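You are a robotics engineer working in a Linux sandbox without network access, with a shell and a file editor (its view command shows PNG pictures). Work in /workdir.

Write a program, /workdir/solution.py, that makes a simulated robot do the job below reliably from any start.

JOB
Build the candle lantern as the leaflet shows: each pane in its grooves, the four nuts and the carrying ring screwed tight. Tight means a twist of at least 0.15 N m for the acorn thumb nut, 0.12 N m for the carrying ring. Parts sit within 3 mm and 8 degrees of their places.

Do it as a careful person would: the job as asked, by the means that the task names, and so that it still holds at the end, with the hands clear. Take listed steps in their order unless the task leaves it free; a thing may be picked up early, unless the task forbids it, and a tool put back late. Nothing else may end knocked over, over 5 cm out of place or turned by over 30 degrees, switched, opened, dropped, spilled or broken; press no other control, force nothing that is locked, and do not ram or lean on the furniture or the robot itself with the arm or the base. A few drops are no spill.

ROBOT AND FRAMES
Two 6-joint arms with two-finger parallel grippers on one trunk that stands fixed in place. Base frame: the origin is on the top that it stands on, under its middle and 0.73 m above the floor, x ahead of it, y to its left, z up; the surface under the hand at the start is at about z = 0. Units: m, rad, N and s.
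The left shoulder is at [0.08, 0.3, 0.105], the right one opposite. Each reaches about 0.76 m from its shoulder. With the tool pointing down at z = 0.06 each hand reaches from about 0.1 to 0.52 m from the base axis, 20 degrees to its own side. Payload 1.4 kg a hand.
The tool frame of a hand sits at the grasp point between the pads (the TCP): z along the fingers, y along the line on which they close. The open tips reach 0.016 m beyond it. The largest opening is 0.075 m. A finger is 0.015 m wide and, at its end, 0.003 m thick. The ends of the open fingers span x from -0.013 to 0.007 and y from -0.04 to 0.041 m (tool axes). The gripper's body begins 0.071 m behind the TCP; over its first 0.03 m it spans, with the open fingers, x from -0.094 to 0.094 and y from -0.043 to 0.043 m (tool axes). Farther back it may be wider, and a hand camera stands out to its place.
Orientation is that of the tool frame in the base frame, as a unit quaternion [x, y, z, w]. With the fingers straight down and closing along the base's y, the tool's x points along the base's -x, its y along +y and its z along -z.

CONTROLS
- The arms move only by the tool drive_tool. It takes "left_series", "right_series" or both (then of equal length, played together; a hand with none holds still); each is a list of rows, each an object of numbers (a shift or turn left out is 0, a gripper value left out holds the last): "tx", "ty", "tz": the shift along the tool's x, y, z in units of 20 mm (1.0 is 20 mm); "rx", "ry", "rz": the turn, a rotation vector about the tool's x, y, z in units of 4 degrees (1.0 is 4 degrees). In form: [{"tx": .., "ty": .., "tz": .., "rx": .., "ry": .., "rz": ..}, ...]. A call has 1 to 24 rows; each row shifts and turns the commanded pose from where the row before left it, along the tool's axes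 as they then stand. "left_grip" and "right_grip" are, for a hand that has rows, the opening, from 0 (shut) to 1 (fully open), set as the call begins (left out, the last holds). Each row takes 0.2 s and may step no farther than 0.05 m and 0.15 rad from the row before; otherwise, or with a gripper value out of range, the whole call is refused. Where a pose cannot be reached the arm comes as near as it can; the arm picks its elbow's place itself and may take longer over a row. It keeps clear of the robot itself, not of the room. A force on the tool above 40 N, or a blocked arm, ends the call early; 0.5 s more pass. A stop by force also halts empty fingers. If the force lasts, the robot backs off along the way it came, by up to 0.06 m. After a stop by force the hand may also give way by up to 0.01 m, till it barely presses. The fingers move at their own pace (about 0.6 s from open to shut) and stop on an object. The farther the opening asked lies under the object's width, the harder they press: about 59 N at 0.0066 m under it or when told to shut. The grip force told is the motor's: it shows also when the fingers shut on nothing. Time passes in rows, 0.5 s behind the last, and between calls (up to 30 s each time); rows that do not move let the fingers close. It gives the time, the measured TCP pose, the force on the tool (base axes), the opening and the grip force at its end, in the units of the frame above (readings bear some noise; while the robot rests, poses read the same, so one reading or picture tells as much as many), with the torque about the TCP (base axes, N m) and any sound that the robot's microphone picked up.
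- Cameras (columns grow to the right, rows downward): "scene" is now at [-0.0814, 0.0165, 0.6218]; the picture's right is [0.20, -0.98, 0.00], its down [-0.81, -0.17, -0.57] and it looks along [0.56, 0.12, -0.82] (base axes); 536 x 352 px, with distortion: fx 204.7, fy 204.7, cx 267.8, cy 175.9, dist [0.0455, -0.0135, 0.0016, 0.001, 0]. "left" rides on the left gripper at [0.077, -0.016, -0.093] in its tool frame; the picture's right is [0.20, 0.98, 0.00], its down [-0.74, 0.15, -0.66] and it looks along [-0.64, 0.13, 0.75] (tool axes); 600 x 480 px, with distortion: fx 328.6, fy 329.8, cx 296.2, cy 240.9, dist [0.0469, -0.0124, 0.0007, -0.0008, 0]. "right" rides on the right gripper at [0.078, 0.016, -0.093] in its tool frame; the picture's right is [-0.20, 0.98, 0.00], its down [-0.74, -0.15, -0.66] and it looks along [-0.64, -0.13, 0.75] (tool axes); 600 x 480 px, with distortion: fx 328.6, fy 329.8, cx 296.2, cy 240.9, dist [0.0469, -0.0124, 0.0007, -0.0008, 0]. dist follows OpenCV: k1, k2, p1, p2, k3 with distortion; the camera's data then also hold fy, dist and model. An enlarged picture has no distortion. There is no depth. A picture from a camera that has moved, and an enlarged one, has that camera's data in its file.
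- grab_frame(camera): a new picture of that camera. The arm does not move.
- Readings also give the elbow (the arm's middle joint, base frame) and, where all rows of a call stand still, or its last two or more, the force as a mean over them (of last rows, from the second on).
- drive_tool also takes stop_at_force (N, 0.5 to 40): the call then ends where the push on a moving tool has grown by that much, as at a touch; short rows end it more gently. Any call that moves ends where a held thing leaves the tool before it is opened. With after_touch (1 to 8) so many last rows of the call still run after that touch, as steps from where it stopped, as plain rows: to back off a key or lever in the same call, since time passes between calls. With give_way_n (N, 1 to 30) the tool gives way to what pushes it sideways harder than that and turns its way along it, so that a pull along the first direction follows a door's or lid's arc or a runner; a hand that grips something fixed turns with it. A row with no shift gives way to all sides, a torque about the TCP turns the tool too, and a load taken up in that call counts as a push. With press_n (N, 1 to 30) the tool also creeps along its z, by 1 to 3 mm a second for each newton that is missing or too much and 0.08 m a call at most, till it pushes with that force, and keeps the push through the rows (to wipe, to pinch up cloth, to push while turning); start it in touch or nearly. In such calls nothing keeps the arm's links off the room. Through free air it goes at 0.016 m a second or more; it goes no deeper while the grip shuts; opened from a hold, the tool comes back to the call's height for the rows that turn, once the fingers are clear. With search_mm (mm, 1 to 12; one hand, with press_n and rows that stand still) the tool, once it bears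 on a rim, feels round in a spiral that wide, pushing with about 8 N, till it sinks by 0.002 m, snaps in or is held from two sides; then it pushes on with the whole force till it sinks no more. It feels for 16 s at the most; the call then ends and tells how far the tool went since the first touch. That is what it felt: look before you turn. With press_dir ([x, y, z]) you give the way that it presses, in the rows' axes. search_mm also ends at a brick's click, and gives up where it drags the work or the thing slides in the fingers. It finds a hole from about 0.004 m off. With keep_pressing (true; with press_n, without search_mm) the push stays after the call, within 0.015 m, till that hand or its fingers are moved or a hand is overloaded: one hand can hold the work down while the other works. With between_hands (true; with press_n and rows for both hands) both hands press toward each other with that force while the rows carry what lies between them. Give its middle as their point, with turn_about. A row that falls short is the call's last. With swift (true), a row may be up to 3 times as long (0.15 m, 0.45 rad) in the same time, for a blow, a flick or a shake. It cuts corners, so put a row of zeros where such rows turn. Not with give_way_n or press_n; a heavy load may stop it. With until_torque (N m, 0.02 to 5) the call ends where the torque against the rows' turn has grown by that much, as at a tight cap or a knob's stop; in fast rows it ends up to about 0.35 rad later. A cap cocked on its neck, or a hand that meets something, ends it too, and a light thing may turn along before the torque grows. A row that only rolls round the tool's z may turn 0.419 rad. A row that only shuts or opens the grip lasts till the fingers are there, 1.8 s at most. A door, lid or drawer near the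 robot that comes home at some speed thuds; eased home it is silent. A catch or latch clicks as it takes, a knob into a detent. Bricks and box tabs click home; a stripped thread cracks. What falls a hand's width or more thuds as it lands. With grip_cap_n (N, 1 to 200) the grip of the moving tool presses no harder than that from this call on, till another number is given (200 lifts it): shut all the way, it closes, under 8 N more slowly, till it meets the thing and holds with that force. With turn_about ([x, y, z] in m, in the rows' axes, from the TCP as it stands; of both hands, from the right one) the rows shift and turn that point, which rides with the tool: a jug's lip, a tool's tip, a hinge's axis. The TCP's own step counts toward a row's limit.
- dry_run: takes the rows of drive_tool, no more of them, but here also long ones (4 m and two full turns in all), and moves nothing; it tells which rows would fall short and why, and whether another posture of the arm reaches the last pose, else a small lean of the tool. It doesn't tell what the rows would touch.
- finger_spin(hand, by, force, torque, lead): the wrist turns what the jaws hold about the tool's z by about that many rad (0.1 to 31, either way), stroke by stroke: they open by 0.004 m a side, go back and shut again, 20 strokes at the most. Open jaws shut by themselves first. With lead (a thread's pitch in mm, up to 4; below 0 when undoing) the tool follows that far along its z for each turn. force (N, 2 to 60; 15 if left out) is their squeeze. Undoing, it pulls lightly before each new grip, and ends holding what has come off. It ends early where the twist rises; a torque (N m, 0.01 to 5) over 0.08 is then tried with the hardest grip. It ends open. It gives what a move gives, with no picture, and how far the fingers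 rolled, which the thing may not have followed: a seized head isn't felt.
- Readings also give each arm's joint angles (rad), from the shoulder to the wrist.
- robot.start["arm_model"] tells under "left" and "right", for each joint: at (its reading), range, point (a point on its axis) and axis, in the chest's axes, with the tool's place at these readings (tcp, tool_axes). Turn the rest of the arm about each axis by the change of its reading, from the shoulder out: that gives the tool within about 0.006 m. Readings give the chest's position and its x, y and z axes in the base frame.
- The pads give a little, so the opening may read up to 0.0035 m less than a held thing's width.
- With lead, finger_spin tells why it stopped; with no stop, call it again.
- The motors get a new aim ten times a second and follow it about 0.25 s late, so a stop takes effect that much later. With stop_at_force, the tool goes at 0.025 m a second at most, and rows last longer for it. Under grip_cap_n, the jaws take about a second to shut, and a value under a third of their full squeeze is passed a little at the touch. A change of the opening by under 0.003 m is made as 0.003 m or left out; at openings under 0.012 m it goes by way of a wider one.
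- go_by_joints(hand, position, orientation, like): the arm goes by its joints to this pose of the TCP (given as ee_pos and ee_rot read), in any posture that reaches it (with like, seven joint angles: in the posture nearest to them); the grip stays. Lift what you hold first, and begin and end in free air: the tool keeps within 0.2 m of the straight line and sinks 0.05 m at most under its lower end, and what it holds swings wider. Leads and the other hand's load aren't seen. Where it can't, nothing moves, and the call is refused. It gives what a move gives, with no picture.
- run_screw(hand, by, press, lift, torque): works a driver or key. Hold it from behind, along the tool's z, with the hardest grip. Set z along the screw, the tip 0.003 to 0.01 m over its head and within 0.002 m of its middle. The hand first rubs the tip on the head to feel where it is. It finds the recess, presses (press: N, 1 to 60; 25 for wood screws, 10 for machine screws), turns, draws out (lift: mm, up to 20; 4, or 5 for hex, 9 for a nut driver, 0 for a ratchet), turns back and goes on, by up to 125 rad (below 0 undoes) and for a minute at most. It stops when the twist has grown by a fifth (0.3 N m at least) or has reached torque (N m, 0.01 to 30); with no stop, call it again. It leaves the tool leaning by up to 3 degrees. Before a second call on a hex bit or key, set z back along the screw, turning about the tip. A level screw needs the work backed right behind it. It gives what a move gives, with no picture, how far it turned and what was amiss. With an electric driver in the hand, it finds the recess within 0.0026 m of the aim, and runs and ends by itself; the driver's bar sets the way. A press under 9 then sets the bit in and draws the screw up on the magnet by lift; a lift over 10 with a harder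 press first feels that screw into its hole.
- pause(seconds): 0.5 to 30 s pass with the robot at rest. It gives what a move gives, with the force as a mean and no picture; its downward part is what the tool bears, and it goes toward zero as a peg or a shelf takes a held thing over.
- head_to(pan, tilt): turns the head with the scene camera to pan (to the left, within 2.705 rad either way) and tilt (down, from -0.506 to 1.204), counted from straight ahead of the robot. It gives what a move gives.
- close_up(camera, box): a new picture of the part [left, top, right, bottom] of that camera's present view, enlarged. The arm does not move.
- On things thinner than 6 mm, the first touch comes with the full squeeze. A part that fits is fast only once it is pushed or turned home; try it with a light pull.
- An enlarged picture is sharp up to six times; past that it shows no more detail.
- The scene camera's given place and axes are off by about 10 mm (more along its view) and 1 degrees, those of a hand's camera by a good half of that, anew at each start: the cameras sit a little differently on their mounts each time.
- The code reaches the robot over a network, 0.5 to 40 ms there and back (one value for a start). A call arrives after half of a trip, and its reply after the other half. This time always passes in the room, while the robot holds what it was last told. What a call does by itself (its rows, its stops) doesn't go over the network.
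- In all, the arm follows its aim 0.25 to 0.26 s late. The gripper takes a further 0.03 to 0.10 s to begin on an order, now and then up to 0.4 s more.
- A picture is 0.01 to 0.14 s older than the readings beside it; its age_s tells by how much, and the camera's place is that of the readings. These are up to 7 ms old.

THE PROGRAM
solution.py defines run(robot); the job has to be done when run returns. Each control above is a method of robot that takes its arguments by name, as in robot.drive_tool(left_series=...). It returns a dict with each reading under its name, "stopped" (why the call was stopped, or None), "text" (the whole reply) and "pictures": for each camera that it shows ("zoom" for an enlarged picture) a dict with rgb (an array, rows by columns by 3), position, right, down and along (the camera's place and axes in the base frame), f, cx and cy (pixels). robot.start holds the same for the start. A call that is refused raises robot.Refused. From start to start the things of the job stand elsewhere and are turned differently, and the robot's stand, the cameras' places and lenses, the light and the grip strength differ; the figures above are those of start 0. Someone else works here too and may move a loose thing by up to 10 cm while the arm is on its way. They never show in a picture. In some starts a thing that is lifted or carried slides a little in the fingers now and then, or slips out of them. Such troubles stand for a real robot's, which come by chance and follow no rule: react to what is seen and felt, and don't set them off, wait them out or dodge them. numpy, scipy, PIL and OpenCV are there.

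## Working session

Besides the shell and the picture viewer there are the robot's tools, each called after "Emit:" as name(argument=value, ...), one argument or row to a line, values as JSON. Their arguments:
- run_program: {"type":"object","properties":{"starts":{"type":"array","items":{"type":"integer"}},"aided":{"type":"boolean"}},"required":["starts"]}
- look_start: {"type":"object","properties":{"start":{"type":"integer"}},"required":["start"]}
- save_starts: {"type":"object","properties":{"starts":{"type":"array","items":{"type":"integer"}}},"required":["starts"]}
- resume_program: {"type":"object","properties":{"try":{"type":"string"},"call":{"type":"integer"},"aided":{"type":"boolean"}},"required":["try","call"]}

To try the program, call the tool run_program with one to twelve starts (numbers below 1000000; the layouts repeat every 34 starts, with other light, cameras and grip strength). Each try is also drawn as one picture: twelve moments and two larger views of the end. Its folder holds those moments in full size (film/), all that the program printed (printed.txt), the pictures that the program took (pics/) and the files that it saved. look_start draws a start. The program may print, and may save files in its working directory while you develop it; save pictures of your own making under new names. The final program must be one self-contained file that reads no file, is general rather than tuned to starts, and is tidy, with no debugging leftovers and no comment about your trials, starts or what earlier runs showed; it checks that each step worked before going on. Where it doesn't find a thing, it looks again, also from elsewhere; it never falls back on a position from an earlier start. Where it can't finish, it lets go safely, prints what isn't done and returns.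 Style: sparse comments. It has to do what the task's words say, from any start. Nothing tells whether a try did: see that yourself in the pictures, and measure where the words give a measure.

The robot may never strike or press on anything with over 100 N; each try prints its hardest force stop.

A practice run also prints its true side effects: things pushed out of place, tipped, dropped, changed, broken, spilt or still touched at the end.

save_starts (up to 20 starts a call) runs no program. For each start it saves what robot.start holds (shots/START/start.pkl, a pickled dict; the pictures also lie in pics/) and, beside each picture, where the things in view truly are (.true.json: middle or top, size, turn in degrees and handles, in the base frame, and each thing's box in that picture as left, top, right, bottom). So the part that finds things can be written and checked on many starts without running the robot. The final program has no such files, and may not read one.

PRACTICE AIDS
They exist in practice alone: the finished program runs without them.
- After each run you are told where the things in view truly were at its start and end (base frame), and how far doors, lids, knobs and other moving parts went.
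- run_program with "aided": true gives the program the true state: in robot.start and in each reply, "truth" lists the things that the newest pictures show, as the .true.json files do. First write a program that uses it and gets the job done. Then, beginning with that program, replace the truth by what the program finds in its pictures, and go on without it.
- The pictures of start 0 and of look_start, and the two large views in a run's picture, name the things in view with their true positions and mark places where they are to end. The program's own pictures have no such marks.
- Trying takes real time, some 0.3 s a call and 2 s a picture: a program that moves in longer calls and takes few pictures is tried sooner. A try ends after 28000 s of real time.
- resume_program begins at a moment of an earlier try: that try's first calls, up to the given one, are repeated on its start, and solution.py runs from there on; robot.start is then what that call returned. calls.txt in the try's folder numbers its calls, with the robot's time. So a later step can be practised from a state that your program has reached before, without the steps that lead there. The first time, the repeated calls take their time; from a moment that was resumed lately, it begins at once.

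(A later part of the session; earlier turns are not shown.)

```bash
cd /workdir && cat src/50_detect.py src/60_bench.py
```

```text
# ----------------------------------------------------------- finding things

WORKSPACE = np.array(list(itertools.product((-0.1, 0.66), (-0.66, 0.66), (0, 0.1))))
LYING = shift(-POST_LENGTH / 2, 0, POST_HALF) @ turn(Y, PI / 2) @ turn(Z, PI)
IN_SLOT = spread(0.7, 0.4, 0.1, 2.5, 0.2, 0.3)
COUNTS = {"roof": 1, "pane": 4, "post": 4, "socket": 1, "candle": 1, "ring": 1, "nut": 4}
# How each part can stand on the table, and the turns that change its look.
RESTS = {"base": (np.eye(4), degrees(0, 85, 5)), "roof": (np.eye(4), degrees(0, 85, 5)),
         "post": (LYING, degrees(-90, 85, 5)),
         "socket": (np.eye(4), [0]), "candle": (np.eye(4), [0]), "nut": (np.eye(4), [0]),
         "ring": (np.eye(4), degrees(0, 165, 15)), "rack": (np.eye(4), degrees(0, 355, 5)),
         "pane": (np.eye(4), degrees(0, 175, 5))}


def table_grid(step):
    return np.column_stack(grid(*(np.arange(WORKSPACE[0, k], WORKSPACE[-1, k], step) for k in (X, Y)), [0.0]))


def quadratic(u, v):
    return np.stack([1 + 0 * u, u, v, u * u, u * v, v * v], -1)


def freedom(part, mm, deg):
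    """Standard deviations of the pose of a part that rests on the table."""
    up = abs(part.pose[2, :3]) > 0.7
    sigma = np.r_[np.where(up, 0.1, mm) * MM, np.where(up, deg, 0.1) * DEG]
    if part.name == "pane":
        sigma[3] = 2.5 * DEG
    return sigma


class Finder:
    """Looks for parts in one view by their colour and outline."""

    def __init__(self, view, known):
        self.view, self.known = view, list(known)
        logs = np.log(cv2.GaussianBlur(view.rgb.astype(np.float32), (0, 0), 0.8) + 10)
        floor = self.in_sight(table_grid(0.01))
        if len(floor) < 20:
            raise Trouble("the table is out of sight")
        uv = view.project(floor)
        seen, terms = view.sample(uv[None], logs)[0], quadratic(*(uv / view.size - 0.5).T)
        off = seen - np.median(seen, 0)
        for tolerance in (0.2, 0.12, 0.1):
            weighted = terms.T / (1 + np.sum(off ** 2, 1) / tolerance ** 2) ** 2
            surface = np.linalg.solve(weighted @ terms + np.diag([0, 1, 1, 3, 3, 3]), weighted @ seen)
            off = seen - terms @ surface
        table = quadratic(*np.meshgrid(*[np.linspace(-0.5, 0.5, 40)] * 2)) @ surface
        r, g, b = np.moveaxis(logs - cv2.resize(table.astype(np.float32), view.size), 2, 0)
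        light, red, yellow = (r + g + b) / 3, r - g, g - b
        self.maps = {DARK: ramp(-light, 0, 0.35) * ramp(-yellow, 0.02, 0.11),
                     COPPER: ramp(red, 0.12, 0.26) * ramp(red - yellow, -0.08, 0.04),
                     BRASS: ramp(yellow, 0.08, 0.24) * ramp(yellow - red, -0.05, 0.07),
                     WAX: ramp(light - 2 * red, 0.1, 0.3) * ramp(-red, -0.02, 0.03)}
        self.maps[AMBER] = self.maps[BRASS]

    @property
    def eye(self):
        return self.view.frame.pose[:3, 3]

    def in_sight(self, points, image=None):
        local = apply(inv(self.view.frame.pose), points)
        uv = self.view.pixel(local)
        keep = (local[:, 2] > 0.04) & self.view.inside(uv)
        if image is not None:
            keep[keep] = image[tuple(np.rint(uv[keep]).astype(int).T[::-1])] > 0.35
        points, solids = points[keep], Solids(self.known, self.known, None)
        first = [solids.cast(self.eye, part)[0] for part in np.array_split(points, len(points) // 1500 + 1)]
        return points[np.concatenate(first) > norm(points - self.eye)]

    def guesses(self, shape, rests, count):
        """The poses at which the picture best shows the shape's material inside its outline and none outside."""
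        stuff, anchor = shape.stuff[0], shape.core
        image, size = self.maps[stuff], norm(np.ptp(shape.corners, axis=0))
        step = np.clip(size / 40, 0.0015, 0.004)
        seeds = self.in_sight(table_grid(step) + [0, 0, apply(rests[0], anchor)[2]], cv2.blur(image, (5, 5)))
        cells = np.unique(np.floor(seeds / 0.06), axis=0, return_inverse=True)[1].ravel()
        found = []
        for cell in np.unique(cells):
            points = seeds[cells == cell]
            if len(points) < 6:
                continue
            middle, uv = points.mean(0), np.rint(self.view.project(points)).astype(np.int32)
            for rest in rests:
                body = Frame("guess", shift(*middle - apply(rest, anchor)) @ rest, shape=shape)
                bands = self.bands(body, max(step, 0.0018)) - self.view.project(middle)
                index = np.clip(uv[:, None, None] + np.rint(bands).astype(np.int32), 0, self.view.size - 1)
                score = image[index[..., 1], index[..., 0]].mean(2) @ [1, -1]
                found.append((score.max(), shift(*points[score.argmax()] - middle) @ body.T))
        best = []
        for score, T in sorted(found, key=lambda item: -item[0]):
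            if score > 0.3 and len(best) < count and all(norm(apply(T, anchor) - apply(B, anchor)) > 0.018 for _, B in best):
                best.append((score, T))
        return best

    def bands(self, body, width):
        rows, _, faint = visible_outline(body, self.eye, Solids([body], clear=None))
        rows = rows[(rows[:, 9] == body.shape.stuff[0]) & ~faint]
        if body.shape.stuff[0] == WAX:  # in the shade it looks like the table
            height = apply(body.T, rows[:, :3])[:, 2]
            rows = rows[height > 0.45 * height.max()]
        rows = rows[np.linspace(0, len(rows) - 1, 50).astype(int)]
        points, R = apply(body.T, rows[:, :3]), body.T[:3, :3]
        across = unit(np.cross(rows[:, 3:6] @ R.T, points - self.eye))
        across *= width * np.sign(np.sum(across * (rows[:, 6:9] @ R.T), 1))[:, None]
        return self.view.project(np.array([points - across, points + across]))

    def confirm(self, parts, free):
        fit = Fit([self.view], [parts], free, self.known, [1])
        return fit.quality(*parts)

    def find(self, name, count):
        """Up to count parts of this kind, besides the known things."""
        rest, yaws = RESTS[name]
        rated = []
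        for score, T in self.guesses(SHAPES[name], turn(Z, yaws) @ rest, count + 3):
            part = Frame(name, T, shape=SHAPES[name])
            quality = self.confirm([part], {part: freedom(part, 3, 4)})
            log("guess", name, score, quality, part.T[:2, 3])
            if quality > 0.5 and score + quality > 1.15:
                rated.append((score + quality, part))
        parts = []
        for _, part in sorted(rated, key=lambda item: -item[0]):
            inner = apply(part.T, part.shape.core)
            if len(parts) < count and all(f.shape.distance(apply(inv(f.pose), inner)) > 0.003 for f in self.known):
                parts.append(part)
                self.known.append(part)
        return parts

    def find_rack(self, slots):
        """The rack, by the panes that stand in these slots, and those panes."""
        loaded = Shape()
        for T in slots:
            loaded.solid(apply(T, SHAPES["pane"].corners), AMBER, cloud=False)
        loaded.solid(SHAPES["rack"].corners, WOOD, False, False)
        best, found = 1.0, []
        for score, T in self.guesses(loaded, turn(Z, RESTS["rack"][1]), 3):
            rack = Frame("rack", T, shape=SHAPES["rack"])
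            panes = [Frame("pane", slot, rack, SHAPES["pane"]) for slot in slots]
            free = {rack: freedom(rack, 4, 3), **{pane: IN_SLOT for pane in panes}}
            quality = self.confirm([rack] + panes, free)
            log("guess", "rack", score, quality, rack.T[:2, 3])
            if score + quality > best:
                best, found = score + quality, [rack] + panes
        self.known += found
        return found

    def find_leaflet(self):
        """A wall that rises from the near edge of the big white sheet."""
        white = cv2.morphologyEx(np.uint8(self.maps[WAX] > 0.5), cv2.MORPH_CLOSE, np.ones((7, 7)))
        points = table_grid(0.004)
        points = self.in_sight(points[points[:, 0] > 0.4], cv2.morphologyEx(white, cv2.MORPH_OPEN, np.ones((9, 9))))
        edge = np.array([points[points[:, 1] == y][0] for y in np.unique(points[:, 1])])
        if len(edge) < 25:
            return []
        a, b = edge[:-20], edge[20:]
        normals = unit(np.cross(b - a, [0, 0, 1]))
        on_line = abs(np.einsum("kij,kj->ki", edge - a[:, None], normals)) < 0.005
        k = on_line.sum(1).argmax()
        ends = edge[on_line[k]][[0, -1]]
        half = norm(ends[1] - ends[0]) / 2 + 0.015
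        corners = [(x + 0.15 * z, y, z) for x in (0, 0.1) for y in (-half, half) for z in (0, 0.3)]
        pose = flat(*ends.mean(0)[:2], np.arctan2(normals[k, 1], normals[k, 0]))
        self.known.append(Frame("leaflet", pose, shape=Shape().solid(corners, PAPER, outline=False)))
        return self.known[-1:]
# ------------------------------------------------------------ moving about

PARKED = np.array([2.2, 0.3, 1.2, 0.9, 0, 0])
WAITING = np.array([0.2, -0.1, 1.3, 1.3, 0, 0])
NUDGES = np.array([(0.02, 0, 0.02), (-0.01, 0.017, 0.02), (-0.01, -0.017, 0.02)])
LEVERS = np.array([0.5, 0.5, 0.45, 0.28, 0.2, 0.12])


def above(T, height):
    return shift(z=height) @ T


def cloud_of(frames):
    return np.vstack([apply(f.pose, f.shape.cloud) for f in frames])


def sampled(corners, step=0.012):
    """Joint angles along a path with these corners, and how far along it each lies."""
    length = np.r_[0, np.cumsum(norm(np.diff(corners, axis=0) * LEVERS) + 1e-9)]
    at = np.union1d(np.arange(0, length[-1], step), length)
    return np.column_stack([np.interp(at, length, column) for column in np.transpose(corners)]), at


class Bench:
    """The robot and what it knows of the things around it."""

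    def __init__(self, robot):
        self.robot = robot
        self.left, self.right = self.arms = Arm(robot, "left", 1), Arm(robot, "right", -1)
        self.head = Camera(robot, "scene", Frame("scene camera"))
        self.mast = Frame("mast", shape=MAST)
        self.base, self.things = None, []
        self.calibration, self.watching = None, False
        self.variety = 0
        self.rng = np.random.default_rng(1)

    def other(self, arm):
        return self.right if arm is self.left else self.left

    def bodies(self):
        return self.things + [self.mast] + [b for arm in self.arms for b in arm.bodies + [arm.pedestal]]

    def obstacles(self, arm, ignore=(), with_other=True):
        other = self.other(arm)
        frames = [f for f in self.things if f not in ignore and f is not arm.load] + [self.mast]
        return np.r_[cloud_of(frames + (other.bodies if with_other else [])), apply(other.pedestal.pose, FENCE.cloud)]

    def route(self, arm, goal, gap):
        points = self.obstacles(arm)
        load = arm.load and (arm.load.shape, inv(arm.hand.pose) @ arm.load.pose)
        first, last = np.minimum(arm.clearance(np.array([arm.q, goal]), points, gap, load), FAR)
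        count = 400
        share = np.sort(self.rng.uniform(-0.2, 1.2, (count, 2, 1)).clip(0, 1), 1)
        size = self.rng.uniform(0.1, 1, (count, 1, 1))
        detour = size * ([0, -0.5, -0.5, 0.3, 0, 0] + 0.35 * self.rng.normal(size=(count, 1, 6)))
        vias = arm.q + share * (goal - arm.q) + detour * self.rng.uniform(0.6, 1.4, (count, 2, 6))
        vias = vias[(slack(arm.side, vias) > 0.03).all(1)]
        paths = [np.array([arm.q, goal])] + sorted((np.r_[[arm.q], v, [goal]] for v in vias), key=lambda p: sampled(p, 9)[1][-1])
        for corners in paths:
            path, at = sampled(corners)
            needed = np.min([0.7 * first + 0.12 * at, 0.7 * last + 0.12 * (at[-1] - at), 0.019 + 0 * at], 0) - 0.001
            if all((arm.clearance(path[k], points, gap, load) > needed[k]).all() for k in (slice(0, None, 6), slice(None))):
                return path
        return None

    def travel(self, arm, goal, gap=None):
        """Goes to these joint angles on a path that keeps clear of everything."""
        if norm((goal - arm.q) * LEVERS) < 0.002 and gap is None:
            return
        arm.fix = np.eye(4)
        arm.update(arm.q)
        width = max(arm.gap, gap or 0)
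        path = self.route(arm, goal, width)
        if path is None and not self.is_parked(self.other(arm)) and not self.other(arm).load:
            self.park(self.other(arm))
            path = self.route(arm, goal, width)
        if path is None:
            raise Trouble(f"the {arm.name} arm finds no free way")
        arm.lag = np.zeros(6)
        stopped = arm.play(path[1:], 0.7 if arm.load else 1.0, gap=gap)
        if stopped:
            raise Trouble(f"the {arm.name} arm was stopped on its way: {stopped}")

    @staticmethod
    def parking(arm):
        return (WAITING if arm.load else PARKED) * [arm.side, 1, 1, 1, 1, 1]

    def is_parked(self, arm):
        return abs(arm.q - self.parking(arm)).max() < 0.1

    def park(self, arm):
        if not self.is_parked(arm):
            self.travel(arm, self.parking(arm))

    def clear_the_view(self):
        """Leaves the start pose upward, before anything is known of the table."""
        for arm in self.arms:
            t = np.linspace(0, 1, 21)[1:]
            place = flat(*arm.hand.pose[:2, 3], arm.q[0], arm.hand.pose[2, 3])
            tilt = turn(Y, -30 * DEG * np.clip(1.15 * t - 0.15, 0, 1))
            rising = arm.joints(above(place, (0.24 - place[2, 3]) * t) @ tilt @ inv(place) @ arm.hand.pose)
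            arm.play(np.r_[rising, sampled([rising[-1], self.parking(arm)])[0]])
            self.park(arm)
        self.robot.head_to(pan=0.0, tilt=1.05)
        self.head.frame.T = self.head.take().told

    def panorama(self, focal=600):
        """The table as the scene camera sees it, joined from enlarged pictures."""
        whole = self.head.take()
        uv = np.clip(whole.project(WORKSPACE), 0, whole.size)
        low, high, tile = uv.min(0), uv.max(0), whole.size * whole.f[0] / focal * 1.1
        counts = np.ceil((high - low - 6) / (tile - 6)).astype(int)
        first = np.floor((low - whole.centre) / whole.f * focal)
        size = np.ceil((high - low) / whole.f * focal).astype(int)
        rgb = np.zeros((size[1], size[0], 3), np.uint8)
        for corner in np.column_stack(grid(*map(np.linspace, low, high - tile, counts))):
            view = self.head.take(np.r_[corner, corner + tile])
            scale = focal / view.f[0]
            matrix = np.c_[scale * np.eye(2), -scale * view.centre - first]
            (u0, v0), (u1, v1) = corner.astype(int), (corner + tile).astype(int)
            gain = np.median(whole.rgb[v0:v1, u0:u1], (0, 1)) / np.median(view.rgb, (0, 1))
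            evened = np.clip(view.rgb * gain, 0, 255).astype(np.uint8)
            covered = cv2.warpAffine(np.full(evened.shape[:2], 255, np.uint8), matrix, size) == 255
            rgb[covered] = cv2.warpAffine(evened, matrix, size)[covered]
        axes = dict(zip(("right", "down", "along", "position"), view.told[:3].T))
        return View(dict(rgb=rgb, f=focal, cx=-first[0], cy=-first[1], **axes), self.head.frame)

    def vantages(self, arm, point, distances, count=2500):
        """Joint angles at which the hand camera sees the point past the fingertips."""
        offset = point - SHOULDER[arm.side][:3, 3]
        heading = np.arctan2(offset[1], offset[0]) + self.rng.uniform(-1.5, 1.5, count)
        poses = tool(heading, self.rng.uniform(-0.2, 1.7, count)) @ turn(Z, self.rng.uniform(-0.9, 0.9, count))
        camera = poses @ arm.camera.frame.T
        ray = camera[:, :3, :3] @ unit(np.array([0, -0.33, 1]))
        poses[:, :3, 3] = point - ray * self.rng.uniform(*distances, (count, 1)) - camera[:, :3, 3]
        q = arm.joints(poses)
        return q[slack(arm.side, q) > 0.08]

    def find_mount(self, arm, view):
        fit = Fit([view], [arm.fingers], {arm.camera.frame: ARM_ERRORS[18:] * 1.3})
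        if fit.quality(*arm.fingers) < 0.6:
            fit.undo()
            return False
        self.calibration.add_mount(arm, fit.information(view, *arm.fingers))
        return True

    def sight_base(self, arm, doubt):
        """Fits a picture of the base and adds it to the calibration."""
        points = apply(self.base.pose, self.base.shape.corners)
        view = arm.camera.look(points) if arm else self.head.look(points)
        if arm:
            free = {arm.hand: doubt * spread(3, 3, 3, 0.8, 0.8, 0.8)}
        else:
            free = {self.head.frame: HEAD_ERRORS}
        fit = Fit([view], [[self.base]], free, self.bodies())
        good = fit.quality(self.base) > 0.55
        log("sight", arm and arm.name, fit.quality(self.base), fit.x, fit=fit, keep=not good)
        if good:
            self.calibration.add(arm, fit.information(view, self.base))
        fit.undo()
        self.misses = self.calibration.solve()
        return good

    def calibrate(self, arm, wanted=8):
        q = self.vantages(arm, apply(self.base.pose, [0, 0, 0.05]), (0.24, 0.36))
        hands = arm.frames(q)[-1]
        eyes = (hands @ arm.camera.frame.T)[:, :3, 3]
        q = q[(eyes[:, 2] > 0.12) & (hands[:, 2, 3] > 0.08) & (hands[:, 0, 3] < 0.5) & (q[:, 1] > -0.6)]
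        q = q[arm.clearance(q, np.vstack([self.obstacles(arm) + d for d in NUDGES])) > 0.022]
        chosen, seen = [q[np.argmin(norm(q - np.median(q, 0)))]], 0
        while len(chosen) < wanted + 3:
            chosen.append(q[np.argmax(cdist(q * [1.5, 1.3, 1, 1, 1.2, 0.7], np.multiply(chosen, [1.5, 1.3, 1, 1, 1.2, 0.7])).min(1))])
        spare, chosen = chosen[wanted:], chosen[:wanted]
        while seen < wanted and chosen:
            k = np.argmin(norm((np.array(chosen) - arm.q) * LEVERS)) if seen else 0
            self.travel(arm, chosen.pop(k))
            if self.sight_base(arm, (4, 2.5, 2, 1.5)[min(seen, 3)]):
                seen += 1
            elif spare:
                chosen.append(spare.pop())
        if seen < 5:
            raise Trouble(f"the {arm.name} camera does not see the base")

    def loose(self, name):
        return [f for f in self.things if f.name == name and (f.parent is None or f.parent.name == "rack")]

    def seated(self, name):
        return [f for f in self.things if f.name == name and f.parent is self.base]

    def survey(self):
        """Finds the base and everything that is neither built in nor held."""
        for arm in self.arms:
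            self.park(arm)
        slots = [SLOTS[np.argmin([norm((slot - f.T)[:3, 3]) for slot in SLOTS])] for f in self.loose("pane") if f.parent]
        racks = self.loose("rack")
        self.things = [f for f in self.things if f.parent is not None and f.parent.name != "rack"]
        lantern = [f for f in self.things if f.parent is self.base]
        finder = Finder(self.panorama(), [f for f in self.bodies() if f not in lantern])
        self.things += finder.find_leaflet() + [self.find_base(finder, lantern)]
        self.things += (finder.find_rack(slots if racks else SLOTS) if slots or not racks else []) or racks
        for name, count in COUNTS.items():
            missing = count - sum(f.name == name for f in self.things)
            if missing > 0:
                self.things += finder.find(name, missing)
        log("survey", {name: len(self.loose(name)) for name in COUNTS})

    def find_base(self, finder, lantern):
        view = finder.view
        if self.base is None:
            found = finder.find("base", 1)
            if not found:
                raise Trouble("the lantern base is nowhere to be seen")
            self.base = found[0]
            Fit([view], [found], {self.head.frame: HEAD_ERRORS, self.base: freedom(self.base, 3, 2)})
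            return self.base
        base, before = self.base, self.base.T
        for k in range(2):
            places = [before] if k == 0 else [T @ turn(Z, a) for _, T in finder.guesses(base.shape, turn(Z, RESTS["base"][1]), 2)
                                              for a in degrees(0, 270, 90)]
            rated = []
            for base.T in places:
                quality = finder.confirm([base] + lantern, {base: freedom(base, 3, 2)})
                rated.append((quality - 0.03 * abs(wrap(yaw_of(base.T) - yaw_of(before))), base.T))
            quality, base.T = max(rated, key=lambda item: item[0], default=(0, before))
            if quality > 0.6:
                finder.known += [base] + lantern
                return base
        base.T = before
        raise Trouble("the lantern is nowhere to be seen")
```

```bash
cd /workdir && cat src/70_handle.py
```

```text
# ---------------------------------------------------------- handling parts

HOVER = 0.045
HAND_DOUBT = spread(0.8, 0.8, 0.8, 0.17, 0.17, 0.17)
STILL = np.eye(4)[None]
ROUND = turn(Z, degrees(0, 345, 15))
FOUR_WAYS = ROUND[::6]
TWO_WAYS = ROUND[::12]


class Hold:
    """The ways to hold one kind of part: poses of the tool in the part's frame."""

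    def __init__(self, grips, symmetry, width, gap, force, play):
        self.grips, self.symmetry = grips.reshape(-1, 4, 4), symmetry.reshape(-1, 4, 4)
        self.width, self.gap, self.force, self.play = width * MM, gap * MM, force, play


def pinch(heights, tilts, depth, offsets=(0,)):
    """Tool poses that put the point at each height of the part this far beyond the TCP (mm)."""
    height, tilt, offset = grid(heights, tilts, offsets)
    return shift(offset * MM, 0, height * MM) @ tool(0, tilt) @ shift(z=-depth * MM)


def either_end(length):
    return np.array([np.eye(4), shift(z=length) @ turn(X, PI)])


USUAL_PLAY = spread(1.5, 0.4, 1.5, 0.7, 2, 0.7)
HOLDS = {
    "socket": Hold(pinch([30.5], degrees(0, 50, 5), 8), ROUND, 42, 52, 25, USUAL_PLAY),
    "candle": Hold(pinch([54], degrees(0, 60, 5), 5), ROUND, 35, 46, 25, USUAL_PLAY),
    "post": Hold(FOUR_WAYS[:, None] @ pinch([98, 113], degrees(-112, 112, 8), 10),
                 turn(Z, PI / 4) @ either_end(POST_LENGTH) @ turn(Z, -PI / 4), 20, 32, 50, spread(1, 0.3, 1, 0.5, 1.5, 0.5)),
    "pane": Hold(pinch([100, 110], degrees(-50, 55, 5), 2, [0, 15]), TWO_WAYS[:, None] @ either_end(PANE_HEIGHT),
                 3, 18, 59, spread(1.5, 0.3, 1.5, 0.5, 1.5, 0.7)),
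    "roof": Hold(pinch([59.5], degrees(0, 50, 5), 0), ROUND, 40, 54, 59, spread(1.5, 0.4, 1.5, 0.7, 3, 0.7)),
    "nut": Hold(pinch([15], degrees(0, 50, 5), 7), ROUND, 22, 32, 20, USUAL_PLAY),
    "ring": Hold(pinch([7], degrees(40, 55, 5), 10), ROUND, 26, 36, 25, USUAL_PLAY),
}
PASSED_BY_HAND = "post", "pane"


def stacked(poses, top, step=0.015):
    """The poses on the way up from each pose."""
    return above(poses[..., None, :, :], np.linspace(0, top, int(top / step) + 2))


def backed(poses, distance):
    return poses @ shift(z=-distance)


class Choice:
    """For each grip of a part: how easy it is for an arm at the best of some poses, and that pose."""

    def __init__(self, arm, ease, poses):
        self.arm, self.ease, self.poses = arm, ease.max(0), poses[ease.argmax(0)]


def common_grip(firsts, lasts):
    """The ease, the choices and the grip with which one arm best does both."""
    plans = []
    for first, last in zip(firsts, lasts):
        ease = np.minimum(np.minimum(first.ease, last.ease), 1) + 0.05 * last.ease * (first.ease > 0.2)
        plans.append((ease.max(), first, last, ease.argmax()))
    return max(plans, key=lambda plan: plan[0])


class Handler(Bench):
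    """Picks parts up, passes them on and sets them down."""

    def ease(self, arm, ways, gap, ignore):
        """How comfortably the hand can follow each way: below 0.2 not at all, 1 well."""
        q = arm.joints(ways)
        score = np.minimum(slack(arm.side, q).min(-1) / 0.3, 1.5)
        score[abs(np.diff(q, axis=-2)).max((-1, -2)) > 1] = -1
        good = score > 0.2
        if good.any():
            room = arm.clearance(q[good].reshape(-1, 6), self.obstacles(arm, ignore, False), gap, headroom=0.008)
            room = room.reshape(good.sum(), -1).min(1) / 0.012
            score[good] = 0.9 * np.minimum(score[good], room) + 0.05 * (score[good] + room)
        return score

    def choices(self, part, poses, top=HOVER, turns=STILL):
        """The choice of each arm for moving the part up from these poses and through these turns."""
        hold = HOLDS[part.name]
        tools = poses[:, None, None] @ turns @ hold.grips[:, None]
        ways = stacked(tools, top, 0.025).reshape(tools.shape[:2] + (-1, 4, 4))
        downward = tools[:, :, 0, 2, 2] < -np.cos(57 * DEG)
        choices = []
        for arm in self.arms:
            ease = np.zeros(downward.shape)
            ease[downward] = self.ease(arm, ways[downward], hold.gap, [part])
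            choices.append(Choice(arm, ease * (1 - self.variety * self.rng.random(ease.shape) * (ease > 0.4)), poses))
        return choices

    def locate(self, arm, part, doubt):
        """Finds a part anew with the hand's camera; the doubt about its place is in mm."""
        points, holder = cloud_of([part]), self.other(arm)
        views = [arm.camera.look(np.vstack([points + 3 * doubt * MM * d for d in np.r_[np.eye(3), -np.eye(3)]]))]
        free = {holder.grasp: HOLDS[part.name].play} if holder.load is part else {part: freedom(part, doubt, 3)}
        if holder.load is part and doubt > 3:
            views.append(holder.camera.look(points))
        fit = Fit(views, [[part]], {**free, arm.hand: doubt * HAND_DOUBT}, self.bodies())
        log("locate", part.name, fit.quality(part), *map(mmdeg, (fit.x * fit.sigmas).reshape(-1, 6)), fit=fit)
        if fit.quality(part, view=views[0]) < 0.55:
            fit.undo()
            raise Lost(f"the {part.name} is not where it was")
        arm.trust()
        return views[0]

    def reach(self, arm, goal, gap=None):
        """Travels to a tool pose, sending the other arm away if it is near."""
        other = self.other(arm)
        if not other.load and norm(cloud_of(other.bodies) - goal[:3, 3]).min() < 0.3:
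            self.park(other)
        self.travel(arm, arm.joints(goal), gap)

    def pick(self, arm, part, grip, away=above):
        self.reach(arm, away(part.pose @ grip, HOVER), HOLDS[part.name].gap)
        self.locate(arm, part, 4)
        arm.settle(away(part.pose @ grip, 0.028), 0.0015)
        self.locate(arm, part, 2)
        arm.settle(away(part.pose @ grip, 0.028), 0.0015)
        arm.settle(part.pose @ grip, 0.0012, 2)
        log("at grip", mmdeg(to_twist(inv(part.pose @ grip) @ arm.hand.pose)))
        if norm((part.pose @ grip - arm.hand.pose)[:3, 3]) > 0.005 or not self.close_on(arm, part):
            arm.grip(HOLDS[part.name].gap)
            arm.glide(away(arm.commanded, HOVER))
            raise Lost(f"the fingers missed the {part.name}")

    def close_on(self, arm, part):
        hold = HOLDS[part.name]
        arm.grip(0, hold.force)
        log("gripped", part.name, arm.gap * 1000, arm.squeeze)
        if not max(hold.width - 0.005, 0.0008) < arm.gap < hold.width + 0.002:
            return False
        part.attach(arm.grasp)
        part.T = shift(y=-apply(part.T, part.shape.core)[Y]) @ part.T
        arm.load, arm.held_gap = part, arm.gap
        return True

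    def let_go(self, arm):
        arm.grip(HOLDS[arm.unload().name].gap)

    def rise(self, arm, height, pace=0.4):
        """Goes straight up as far as the arm can, by this height at most."""
        way = stacked(arm.commanded, height, 0.005)
        way = way[np.cumprod(slack(arm.side, arm.joints(way)) > 0.03, dtype=bool)]
        if len(way) > 1:
            arm.follow(way, pace)

    def take(self, choice, k, part):
        """Picks up a resting part with the k-th grip, tilting it on the way up if the wrist needs that."""
        arm = choice.arm
        if arm.load is not part:
            part.put(choice.poses[k])
            self.pick(arm, part, HOLDS[part.name].grips[k])
            heights = np.linspace(0, 0.14, 29)
            for lean in DEG * np.array([0, 10, -10, 20, -20, 30, -30]):
                way = above(arm.commanded, heights) @ turn(Y, lean * ramp(heights, HOVER, heights[-1]))
                if slack(arm.side, arm.joints(way)).min() > 0.03:
                    arm.follow(way, 0.4)
                    break
            else:
                self.rise(arm, heights[-1])
        return arm

    def meeting(self, giver, part, grip, wishes):
        """The best way to pass on a part held with this grip: rating, giver's pose, symmetry and taker's grip."""
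        taker, hold = self.other(giver), HOLDS[part.name]
        way, k = grid(np.arange(len(hold.symmetry)), np.flatnonzero(wishes > 0.2))
        grips = inv(grip) @ hold.symmetry[way] @ hold.grips[k]
        points = np.vstack([apply(T, shape.cloud) for T, shape, _ in giver.ends(np.eye(4), hold.gap)])
        room = np.min([shape.nearest(T, points) for T, shape, _ in taker.ends(grips, hold.gap)], 0)
        worth = np.minimum(np.minimum(wishes[k], 1), (room - 0.006) / 0.012)
        best = np.argsort(-worth - 0.2 * self.rng.random(len(k)))[:min(30, np.sum(worth > 0.2))]
        x, y, z, pitch, yaw, roll = self.rng.uniform((0.22, -0.15, 0.2, 0.6, -1.2, -1.7), (0.48, 0.15, 0.42, 2.9, 1.2, 1.7), (1200, 6)).T
        hands = flat(x, y, np.arctan2(y - 0.3 * giver.side, x - 0.06), z) @ turn(Y, pitch) @ turn(X, yaw) @ turn(Z, roll)
        ease = np.minimum(*(slack(giver.side, giver.joints(backed(hands, d))) for d in (0, HOVER))) / 0.3
        hands, ease = hands[ease > 0.5], ease[ease > 0.5, None]
        for d in (0, HOVER):
            ease = np.minimum(ease, slack(taker.side, joints_for(taker.side, backed(hands[:, None] @ grips[best], d))) / 0.4)
        rating = np.minimum(ease, worth[best]) + 0.1 * (np.minimum(ease, 1.5) + worth[best] - 2)
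        things = cloud_of([f for f in self.things if f is not part] + [self.mast])
        for i, j in zip(*np.unravel_index(np.argsort(-rating, None)[:min(40, np.sum(rating > 0.15))], rating.shape)):
            q = giver.joints(backed(hands[i], np.array([0, HOVER])))
            links = np.vstack([apply(giver.frames(q[0])[n], shape.cloud) for n, shape in ARM_LINKS.items()])
            others = taker.joints(backed(hands[i] @ grips[best[j]], np.array([0, HOVER])))
            if (giver.clearance(q, things, hold.gap, (part.shape, inv(grip))).min() > 0.02
                    and taker.clearance(others, np.r_[things, links], hold.gap).min() > 0.02):
                return rating[i, j], hands[i], hold.symmetry[way[best[j]]], k[best[j]]
        return 0, None, None, None

    def passes(self, part, firsts, lasts):
        """The best plan with one or two hand-overs: rating, first choice and grip, meetings and last choice."""
        hold, best = HOLDS[part.name], (0,)
        outward = np.clip(-hold.grips[:, 2, 2] / 0.7, 0, 1)
        tries = [(min(a.ease[k], b.ease.max(), 1) * (0.5 if a.arm is b.arm else 1), a, k, b)
                 for a in firsts for b in lasts for k in np.flatnonzero(a.ease > 0.2)]
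        tries.sort(key=lambda t: -t[0] - 0.3 * outward[t[2]] - 3 * hold.grips[t[2], 2, 3])
        for limit, first, k, last in tries[:30]:
            if 0.75 * limit < best[0]:
                continue
            arm, grip, meetings = first.arm, k, []
            for wishes in [outward, last.ease][first.arm is not last.arm:]:
                rating, *meeting, grip = self.meeting(arm, part, hold.grips[grip], wishes)
                limit, arm = min(limit, rating), self.other(arm)
                if limit <= best[0]:
                    break
                meetings.append((*meeting, grip))
            else:
                best = limit, first, k, meetings, last
        return best

    def hand_over(self, giver, hand, way, k):
        taker, part = self.other(giver), giver.load
        self.reach(giver, hand)
        part.T = part.T @ way
        self.pick(taker, part, HOLDS[part.name].grips[k], backed)
        self.let_go(giver)
        giver.glide(backed(giver.commanded, HOVER), 0.5)
        return taker

    def beginnings(self, part):
        """The choice of each arm for picking the part up; a part that is in hand stays as it is."""
        hold = HOLDS[part.name]
        if part.parent not in [arm.grasp for arm in self.arms]:
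            return self.choices(part, part.pose @ hold.symmetry)
        off = norm(to_twist(part.parent.T @ part.T @ hold.symmetry[:, None] @ hold.grips) * REACH)
        way = off.min(1).argmin()
        part.T = part.T @ hold.symmetry[way]
        return [Choice(arm, 1.0 * (off[[way]] == off.min()) * (arm.load is part), STILL) for arm in self.arms]

    def fetch(self, part, seats, top, turns=STILL):
        """Brings the part to this height over one of its seats, which are given in the base's frame."""
        firsts = self.beginnings(part)
        lasts = self.choices(part, self.base.pose @ seats, top, turns)
        ease, first, last, k = common_grip(firsts, lasts)
        possible = min(max(c.ease.max() for c in choices) for choices in (firsts, lasts))
        log("plan", part.name, ease, first.arm.name, [c.ease.max().round(2) for c in firsts + lasts])
        meetings = []
        if ease < 0.5 * min(possible, 1) and part.name in PASSED_BY_HAND:
            plan = self.passes(part, firsts, lasts)
            log("passes", plan[0])
            if plan[0] > max(ease, 0):
                ease, first, k, meetings, last = plan
        elif ease < 0.5 * min(possible, 1) and self.move_within_reach(part, firsts, lasts, ease):
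            return self.fetch(part, seats, top, turns)
        if ease < 0.2:
            raise Trouble(f"no arm can bring the {part.name} to its place")
        arm = self.take(first, k, part)
        for hand, way, k in meetings:
            arm = self.hand_over(arm, hand, way, k)
        seat = inv(self.base.pose) @ last.poses[k]
        self.reach(arm, self.hand_for(arm, self.base.pose @ above(seat, top)))
        return arm, seat

    def hand_for(self, arm, pose):
        """The tool pose that puts the held part at this pose."""
        return pose @ inv(arm.grasp.T @ arm.load.T)
```

```bash
cd /workdir && cat src/75_fit.py src/77_screw.py src/80_job.py
```

```text
# ------------------------------------------------------------ fitting parts

# How far built-in parts can lie from their places.
SEATED_PLAY = {"post": spread(0.5, 0.5, 0.1, 0.3, 0.3, 3), "roof": spread(0.5, 0.5, 0.3, 0.1, 0.1, 0.4)}
# The points of a part that have to meet their guides, where that is not just its middle.
GUIDED = {"pane": np.array([(-PANE_HALF, 0, 0), (PANE_HALF, 0, 0)]), "roof": CORNERS[:, :3, 3]}
# Where to aim in each try, along and across the tool's heading: a part that is held up slides away from the wrist.
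PECKS = MM * np.array([(-0.8, 0), (-1, 0), (-1, 0.8), (-1, -0.8), (-2, 0), (0.3, 0), (-1, 1.6), (-1, -1.6), (-3, 0), (1.3, 0)])


def guided(part):
    return GUIDED.get(part.name, np.zeros((1, 3)))


class Fitter(Handler):
    """Lines held parts up by sight and lowers them into their seats. Places are poses in the base's frame."""

    def lantern(self):
        """The built-in parts by which the cameras find the lantern."""
        return [self.base] + self.seated("post") + self.seated("roof")

    def watch(self, observer, point, across, dip=0.2):
        """Brings the free hand's camera to where it best sees a shift of the point across its view."""
        holder = self.other(observer)
        q = self.vantages(observer, point, (0.15, 0.32), 5000)
        eyes = (observer.frames(q)[-1] @ observer.camera.frame.T)[:, :3, 3]
        rays = unit(point - eyes)
        rating = (-abs(rays @ across) - abs(rays[:, 2] + dip) - 1.5 * norm(point - eyes)
                  - 0.15 * norm((q - observer.q) * LEVERS))
        best = np.argsort(-rating)[:200]
        swept = [cloud_of(holder.bodies[:3]) - [0, 0, h] for h in (0.05, 0.1, 0.15)]
        best = best[observer.clearance(q[best], np.vstack([self.obstacles(observer)] + swept)) > 0.02][:40]
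        solids = Solids([f for f in self.bodies() if f not in observer.bodies])
        marks = point + [(0, 0, h) for h in (-0.04, -0.025, -0.01, 0.01, 0.03)]
        for k in best:
            rating[k] += 2 * np.mean(solids.cast(eyes[k], marks)[0] > norm(marks - eyes[k]) - 0.025)
        if len(best):
            self.travel(observer, q[best[rating[best].argmax()]])
        return len(best) > 0

    def inspect(self, arm, doubt, limit):
        """Fits the held part and the lantern in the pictures, from more sides until the doubt is under the limit."""
        part, observer, lantern = arm.load, self.other(arm), self.lantern()
        focus, points = part.pose[:3, 3], cloud_of(lantern + [part])
        near = points[norm(points - focus) < 0.11]
        views = [arm.camera.look(np.r_[near, cloud_of([part])]), self.head.look(points)]
        if self.watching and observer.camera.sees(focus, 40):
            views.append(observer.snapshot(near))
        for attempt in range(3):
            free = {arm.grasp: doubt * HOLDS[part.name].play, arm.hand: 2 * doubt * HAND_DOUBT,
                    self.base: freedom(self.base, doubt, 0.5 * doubt), self.head.frame: 0.4 * HAND_DOUBT,
                    **{view.frame: 4 * HAND_DOUBT for view in views[2:]},
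                    **{f: SEATED_PLAY[f.name] for f in lantern[1:]}}
            fit = Fit(views, [[part], lantern], free, self.bodies())
            size, direction = max((fit.doubt(part, self.base, p) for p in apply(part.pose, guided(part))), key=lambda d: d[0])
            good = min(fit.quality(part), fit.quality(*lantern)) > 0.5
            log("inspect", part.name, [round(fit.quality(*g, view=v), 2) for g in ([part], lantern) for v in views], size * 1000,
                *map(mmdeg, (fit.x * fit.sigmas).reshape(-1, 6)[:3]), fit=fit, views=views)
            if (good and size < limit) or attempt == 2 or not self.watch(observer, focus, direction):
                break
            self.watching = True
            fit.undo()
            views.append(observer.snapshot(near))
        fit.undo(*([self.head.frame] if good else fit.frames))
        arm.trust()
        return good

    def miss(self, arm, place):
        """How far the held part's guided points lie from where they belong: sideways and upward."""
        off = apply(inv(self.base.pose) @ arm.load.pose, guided(arm.load)) - apply(place, guided(arm.load))
        log("miss", mmdeg(to_twist(inv(self.base.pose @ place) @ arm.load.pose)), arm.force)
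        return norm(off[:, :2]).max(), off[:, Z].max()

    def look_again(self, arm, doubt, limit):
        if not self.inspect(arm, doubt, limit) and not self.inspect(arm, 5, limit):
            raise Lost(f"the {arm.load.name} or the lantern is not where it was")

    def line_up(self, arm, place, doubt, limit, within):
        """Holds the part at this place in free air, and looks until it hangs there."""
        for attempt in range(3):
            self.hover(arm, place, within)
            self.look_again(arm, doubt, limit)
            if self.miss(arm, place)[0] < within:
                return
            doubt = 0.7
        self.hover(arm, place, within)

    def hover(self, arm, place, within):
        tips = apply(arm.grasp.T @ arm.load.T, guided(arm.load))
        arm.settle(self.hand_for(arm, self.base.pose @ place), 0.8 * within, 5, tips)

    def lower(self, arm, place, pace=0.1, **options):
        """Moves the part to this place; tells how far it stays off."""
        arm.glide(self.hand_for(arm, self.base.pose @ place), pace, **options)
        sideways, upward = self.miss(arm, place)
        return max(0.7 * sideways, upward)

    def heading(self, arm):
        return unit((inv(self.base.pose) @ arm.hand.pose)[:3, Z] * [1, 1, 0])

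    def enter(self, arm, seat, entry, limit):
        """Brings the held part into the guide that it meets at the entry height, feeling whether it is held up."""
        self.line_up(arm, above(seat, entry + 0.014), 2, limit, 0.008)
        ahead, depth = self.heading(arm), min(0.013, entry - 0.002)
        for along, across in PECKS * limit / 0.0003:
            aim = shift(*along * ahead + across * np.cross([0, 0, 1], ahead)) @ above(seat, entry)
            self.line_up(arm, above(aim, 0.005), 0.7, limit, 3 * limit)
            log("peck", along * 1000, across * 1000)
            if all(self.lower(arm, above(aim, -d)) < 0.0025 for d in np.linspace(0.004, depth, int(depth / 0.004))):
                return
            self.lower(arm, above(aim, 0.007))
        raise Trouble(f"the {arm.load.name} does not go in")

    def grooves_at(self, seat):
        """The pane's seat as the two posts really stand, and half the distance between the grooves' floors."""
        marks = np.vstack([apply(inv(seat) @ f.T, [(0.0075, 0, POST_LENGTH), (0, 0.0075, POST_LENGTH)]) for f in self.seated("post")])
        nominal = np.array([(-1, 0), (1, 0)]) * (ROD_AT - 0.0075)
        a, b = nominal + np.clip(marks[cdist(nominal, marks[:, :2]).argmin(1), :2] - nominal, -0.0015, 0.0015)
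        return seat @ flat(*(a + b) / 2, np.arctan2(*(b - a)[::-1])), norm(b - a) / 2 + 0.0025

    def enter_grooves(self, arm, seat, entry, limit):
        """Dips the pane's corner next to the wrist into its groove, leans on that and brings the other corner in."""
        side = np.copysign(1, self.heading(arm) @ seat[:3, X])
        self.line_up(arm, above(seat, ROD_TOP + 0.012 - FLOOR), 2, limit, 0.002)
        for across in MM * np.array([0, 0, 0.8, -0.8, 1.5, -1.5]):
            slot, room = self.grooves_at(seat)
            log("slot", mmdeg(to_twist(inv(seat) @ slot)), room * 1000, side, across * 1000)
            way = [slot @ shift(side * (gap * MM - room), across, entry + height * MM) @ turn(Y, -side * lean * DEG) @ shift(side * PANE_HALF)
                   for gap, height, lean in ((1.5, 5, 5), (1.5, -4, 5), (-1, -5.5, 5), (-1, -13, 4), (0.3, -15, 0))]
            self.line_up(arm, way[0], 0.7, limit, 3 * limit)
            if all(self.lower(arm, place) < 0.0042 for place in way[1:]):
                self.look_again(arm, 1.5, 2 * limit)
                if max(self.miss(arm, way[-1])) < 0.004:
                    return slot
            self.lower(arm, above(way[0], 0.003))
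        raise Trouble("the pane does not go in")

    def sits(self, part, seat):
        """Checks by sight that a part that was let go lies in its seat."""
        others = [f for f in self.lantern() if f is not part]
        points, top = cloud_of(others + [part]), apply(part.pose, part.shape.corners.max(0) * [0, 0, 1])
        views = [self.head.look(points)] + [arm.snapshot(points) for arm in self.arms if arm.camera.sees(top, 20)]
        free = {part: spread(1, 1, 2.5, 0.5, 0.5, 2), self.base: freedom(self.base, 1, 0.5), self.head.frame: 0.4 * HAND_DOUBT,
                **{view.frame: 4 * HAND_DOUBT for view in views[1:]}, **{f: SEATED_PLAY[f.name] for f in others[1:]}}
        fit = Fit(views, [[part], others], free, self.bodies())
        fit.undo(self.head.frame)
        off = to_twist(inv(seat) @ part.T)
        log("sits", part.name, fit.quality(part), mmdeg(off), fit=fit, views=views)
        if fit.quality(part) < 0.4:
            part.attach(None)
            raise Lost(f"the {part.name} is not in its place")
        return norm(off[:2]) < 0.003 and off[Z] < 0.0022

    def feel_guides(self, arm, seat):
        """Takes it that the guides hold the part upright over its seat, wherever the hand was thought to be."""
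        pose = inv(self.base.pose @ seat) @ arm.load.pose
        arm.hand.T = self.hand_for(arm, self.base.pose @ seat @ flat(0, 0, yaw_of(pose), pose[2, 3]))
        arm.trust()

    def put_home(self, arm, seat):
        """Lowers a part that is in its guides into its seat, lets go, and tries again while it does not sit well."""
        part = arm.load
        # A post's foot has to pass inside the base's rim, and then leaves the panes most room when pushed against it.
        swing = 0.016 * np.array([0, 0, 0, -1, 1, 0]) * (part.name == "post")
        outward = shift(z=POST_LENGTH) @ from_twist(swing) @ shift(z=-POST_LENGTH)
        for attempt in range(3):
            if part.name in PASSED_BY_HAND:
                if self.lower(arm, above(seat, 0.014), 0.25, stop_at_force=20) > 0.008:
                    raise Trouble(f"the {part.name} does not go home")
                self.feel_guides(arm, seat)
                self.lower(arm, above(seat @ inv(outward), 0.009))
            self.lower(arm, above(seat @ inv(outward), -0.003))
            self.lower(arm, above(seat @ outward, -0.001))
            part.attach(self.base)
            part.T, grip = seat, inv(part.pose) @ arm.hand.pose
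            self.let_go(arm)
            self.rise(arm, HOVER)
            if self.sits(part, seat):
                return
            self.pick(arm, part, grip)
        raise Trouble(f"the {part.name} does not sit well")
# -------------------------------------------------------- screwing parts on

HEADINGS = turn(Z, degrees(0, 354, 6))


def longest_run(good):
    """First index and length of the longest run of true values around a circle."""
    lengths = np.cumprod([np.roll(good, -k) for k in range(len(good))], 0).sum(0)
    return lengths.argmax(), lengths.max()


class Screwer(Fitter):
    """Turns the nuts and the ring in strokes about their upright axes."""

    def best_stroke(self, part, seat, travel):
        """The arm, and its poses in the part's frame along the longest clockwise stroke."""
        hold, plans = HOLDS[part.name], []
        grips = HEADINGS[::-1] @ hold.grips[:, None]
        ways = above(self.base.pose @ seat @ grips[:, :, None], np.array([0, travel]))
        for arm in self.arms:
            for poses, ease in zip(grips, self.ease(arm, ways, hold.gap, [part])):
                first, count = longest_run(ease > 0.4)
                log("stroke", arm.name, round(np.arccos(-poses[0, 2, 2]) / DEG), count * 6)
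                plans.append((count, arm, np.roll(poses, -first, 0)[:count]))
        return max(plans, key=lambda plan: plan[0])[1:]
# ------------------------------------------------------------------ the job

EAVES = FLOOR + POST_LENGTH
# In the leaflet's order: a part's seats, the height at which it meets its guide, and how well it has to be seen there.
SEATS = {"socket": (above(ROUND, FLOOR), PEG_TOP, 0.0004),
         "candle": (above(ROUND, FLOOR + CUP_FLOOR), FLOOR + CUP_TOP, 0.0004),
         "post": (above(CORNERS, FLOOR), ROD_TOP, 0.0003),
         "pane": (above(SIDES[:, None] @ TWO_WAYS, FLOOR), EAVES, 0.0003),
         "roof": (above(FOUR_WAYS, EAVES), ROD_TOP, 0.0003)}


class Builder(Screwer):
    unsure = False

    def prepare(self):
        self.clear_the_view()
        self.survey()
        self.calibration = Calibration(self.arms, self.head, self.base)
        for arm in self.arms:
            self.find_mount(arm, arm.camera.whole)
        self.sight_base(None, 1)
        for arm in self.arms:
            self.calibrate(arm)
            self.park(arm)
        self.survey()

    def open_seats(self, name):
        taken = [f.T[:3, 3] for f in self.seated(name)]
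        return np.array([T for T in SEATS[name][0].reshape(-1, 4, 4) if all(norm(T[:2, 3] - p[:2]) > 0.02 for p in taken)])

    def next_part(self, name):
        parts = [arm.load for arm in self.arms if arm.load] or self.loose(name)
        if not parts:
            raise Lost(f"no {name} is to be seen")
        return max(parts, key=lambda part: max(c.ease.max() for c in self.beginnings(part)) + 0.3 * self.rng.random())

    def find_grooves(self, post):
        """Looks at two faces of a lying post and turns its frame so that the grooves lie on +x and +y."""
        middle = apply(post.pose, post.shape.core)
        arm = self.left if middle[Y] > 0 else self.right
        self.watch(arm, middle, post.pose[:3, Z], 0.7)
        view = self.locate(arm, post, 4)
        eye = unit(apply(inv(post.pose), view.frame.pose[:3, 3]) - post.shape.core)
        across, along = np.meshgrid(np.linspace(-0.008, 0.008, 33), np.linspace(0.02, 0.105, 30))
        face = np.stack([POST_HALF + 0 * across, across, along], -1)
        grooved = np.zeros(4)
        for k, T in enumerate(FOUR_WAYS):
            if T[:3, X] @ eye > 0.3:
                shade = np.log(np.median(view.sample(view.project(apply(post.pose @ T, face)))[..., 0], 0))
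                steps = abs(shade[3:] - shade[:-3])
                grooved[k] = np.clip(np.log(steps[7:-7].max() / 0.25), -1, 1)
                log("groove", k, T[:3, X] @ eye, T[:3, X] @ post.pose[2, :3], steps[7:-7].max(), np.r_[steps[:5], steps[-5:]].max())
        if np.count_nonzero(grooved) < 2:
            raise Trouble("the grooves of a post cannot be seen")
        post.T = post.T @ FOUR_WAYS[np.argmax(grooved + np.roll(grooved, -1) - np.roll(grooved, -2) - np.roll(grooved, -3))]
        post.shape = SHAPES["grooved post"]
        log("grooves", grooved)

    def build_in(self, name):
        part, seats, (_, entry, limit) = self.next_part(name), self.open_seats(name), SEATS[name]
        if part.shape is SHAPES["post"]:
            self.find_grooves(part)
        floor = seats[0, 2, 3]
        top = max(ROD_TOP, entry) + 0.014 - floor
        arm, seat = self.fetch(part, seats, top)
        self.watching = False
        if name == "pane":
            seat = self.enter_grooves(arm, seat, entry - floor, limit)
        else:
            if entry < ROD_TOP:
                self.line_up(arm, above(seat, top), 2, 0.001, 0.004)
            self.enter(arm, seat, entry - floor, limit)
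        self.put_home(arm, seat)
        if entry < EAVES:
            self.rise(arm, top - HOVER)

    def recover(self):
        """Gets the hands clear and looks at everything anew."""
        for arm in self.arms:
            lowest = cloud_of(arm.fingers + [arm.load] * bool(arm.load))[:, Z].min()
            if lowest < ROD_TOP + 0.02 and arm.hand.pose[2, Z] < -0.4 and not self.is_parked(arm):
                self.rise(arm, ROD_TOP + 0.02 - lowest, 0.25)
        self.survey()

    def build(self, name):
        """Builds in all parts of one kind."""
        troubles = 0
        while len(self.seated(name)) < COUNTS[name]:
            try:
                if self.unsure:
                    self.recover()
                self.unsure = False
                self.build_in(name)
                self.variety = 0
                log("done", name, done=self)
            except Trouble as trouble:
                log("TROUBLE", trouble)
                self.unsure, self.variety, troubles = True, 0.5, troubles + 1
                if troubles > 4 + COUNTS[name]:
                    raise
```

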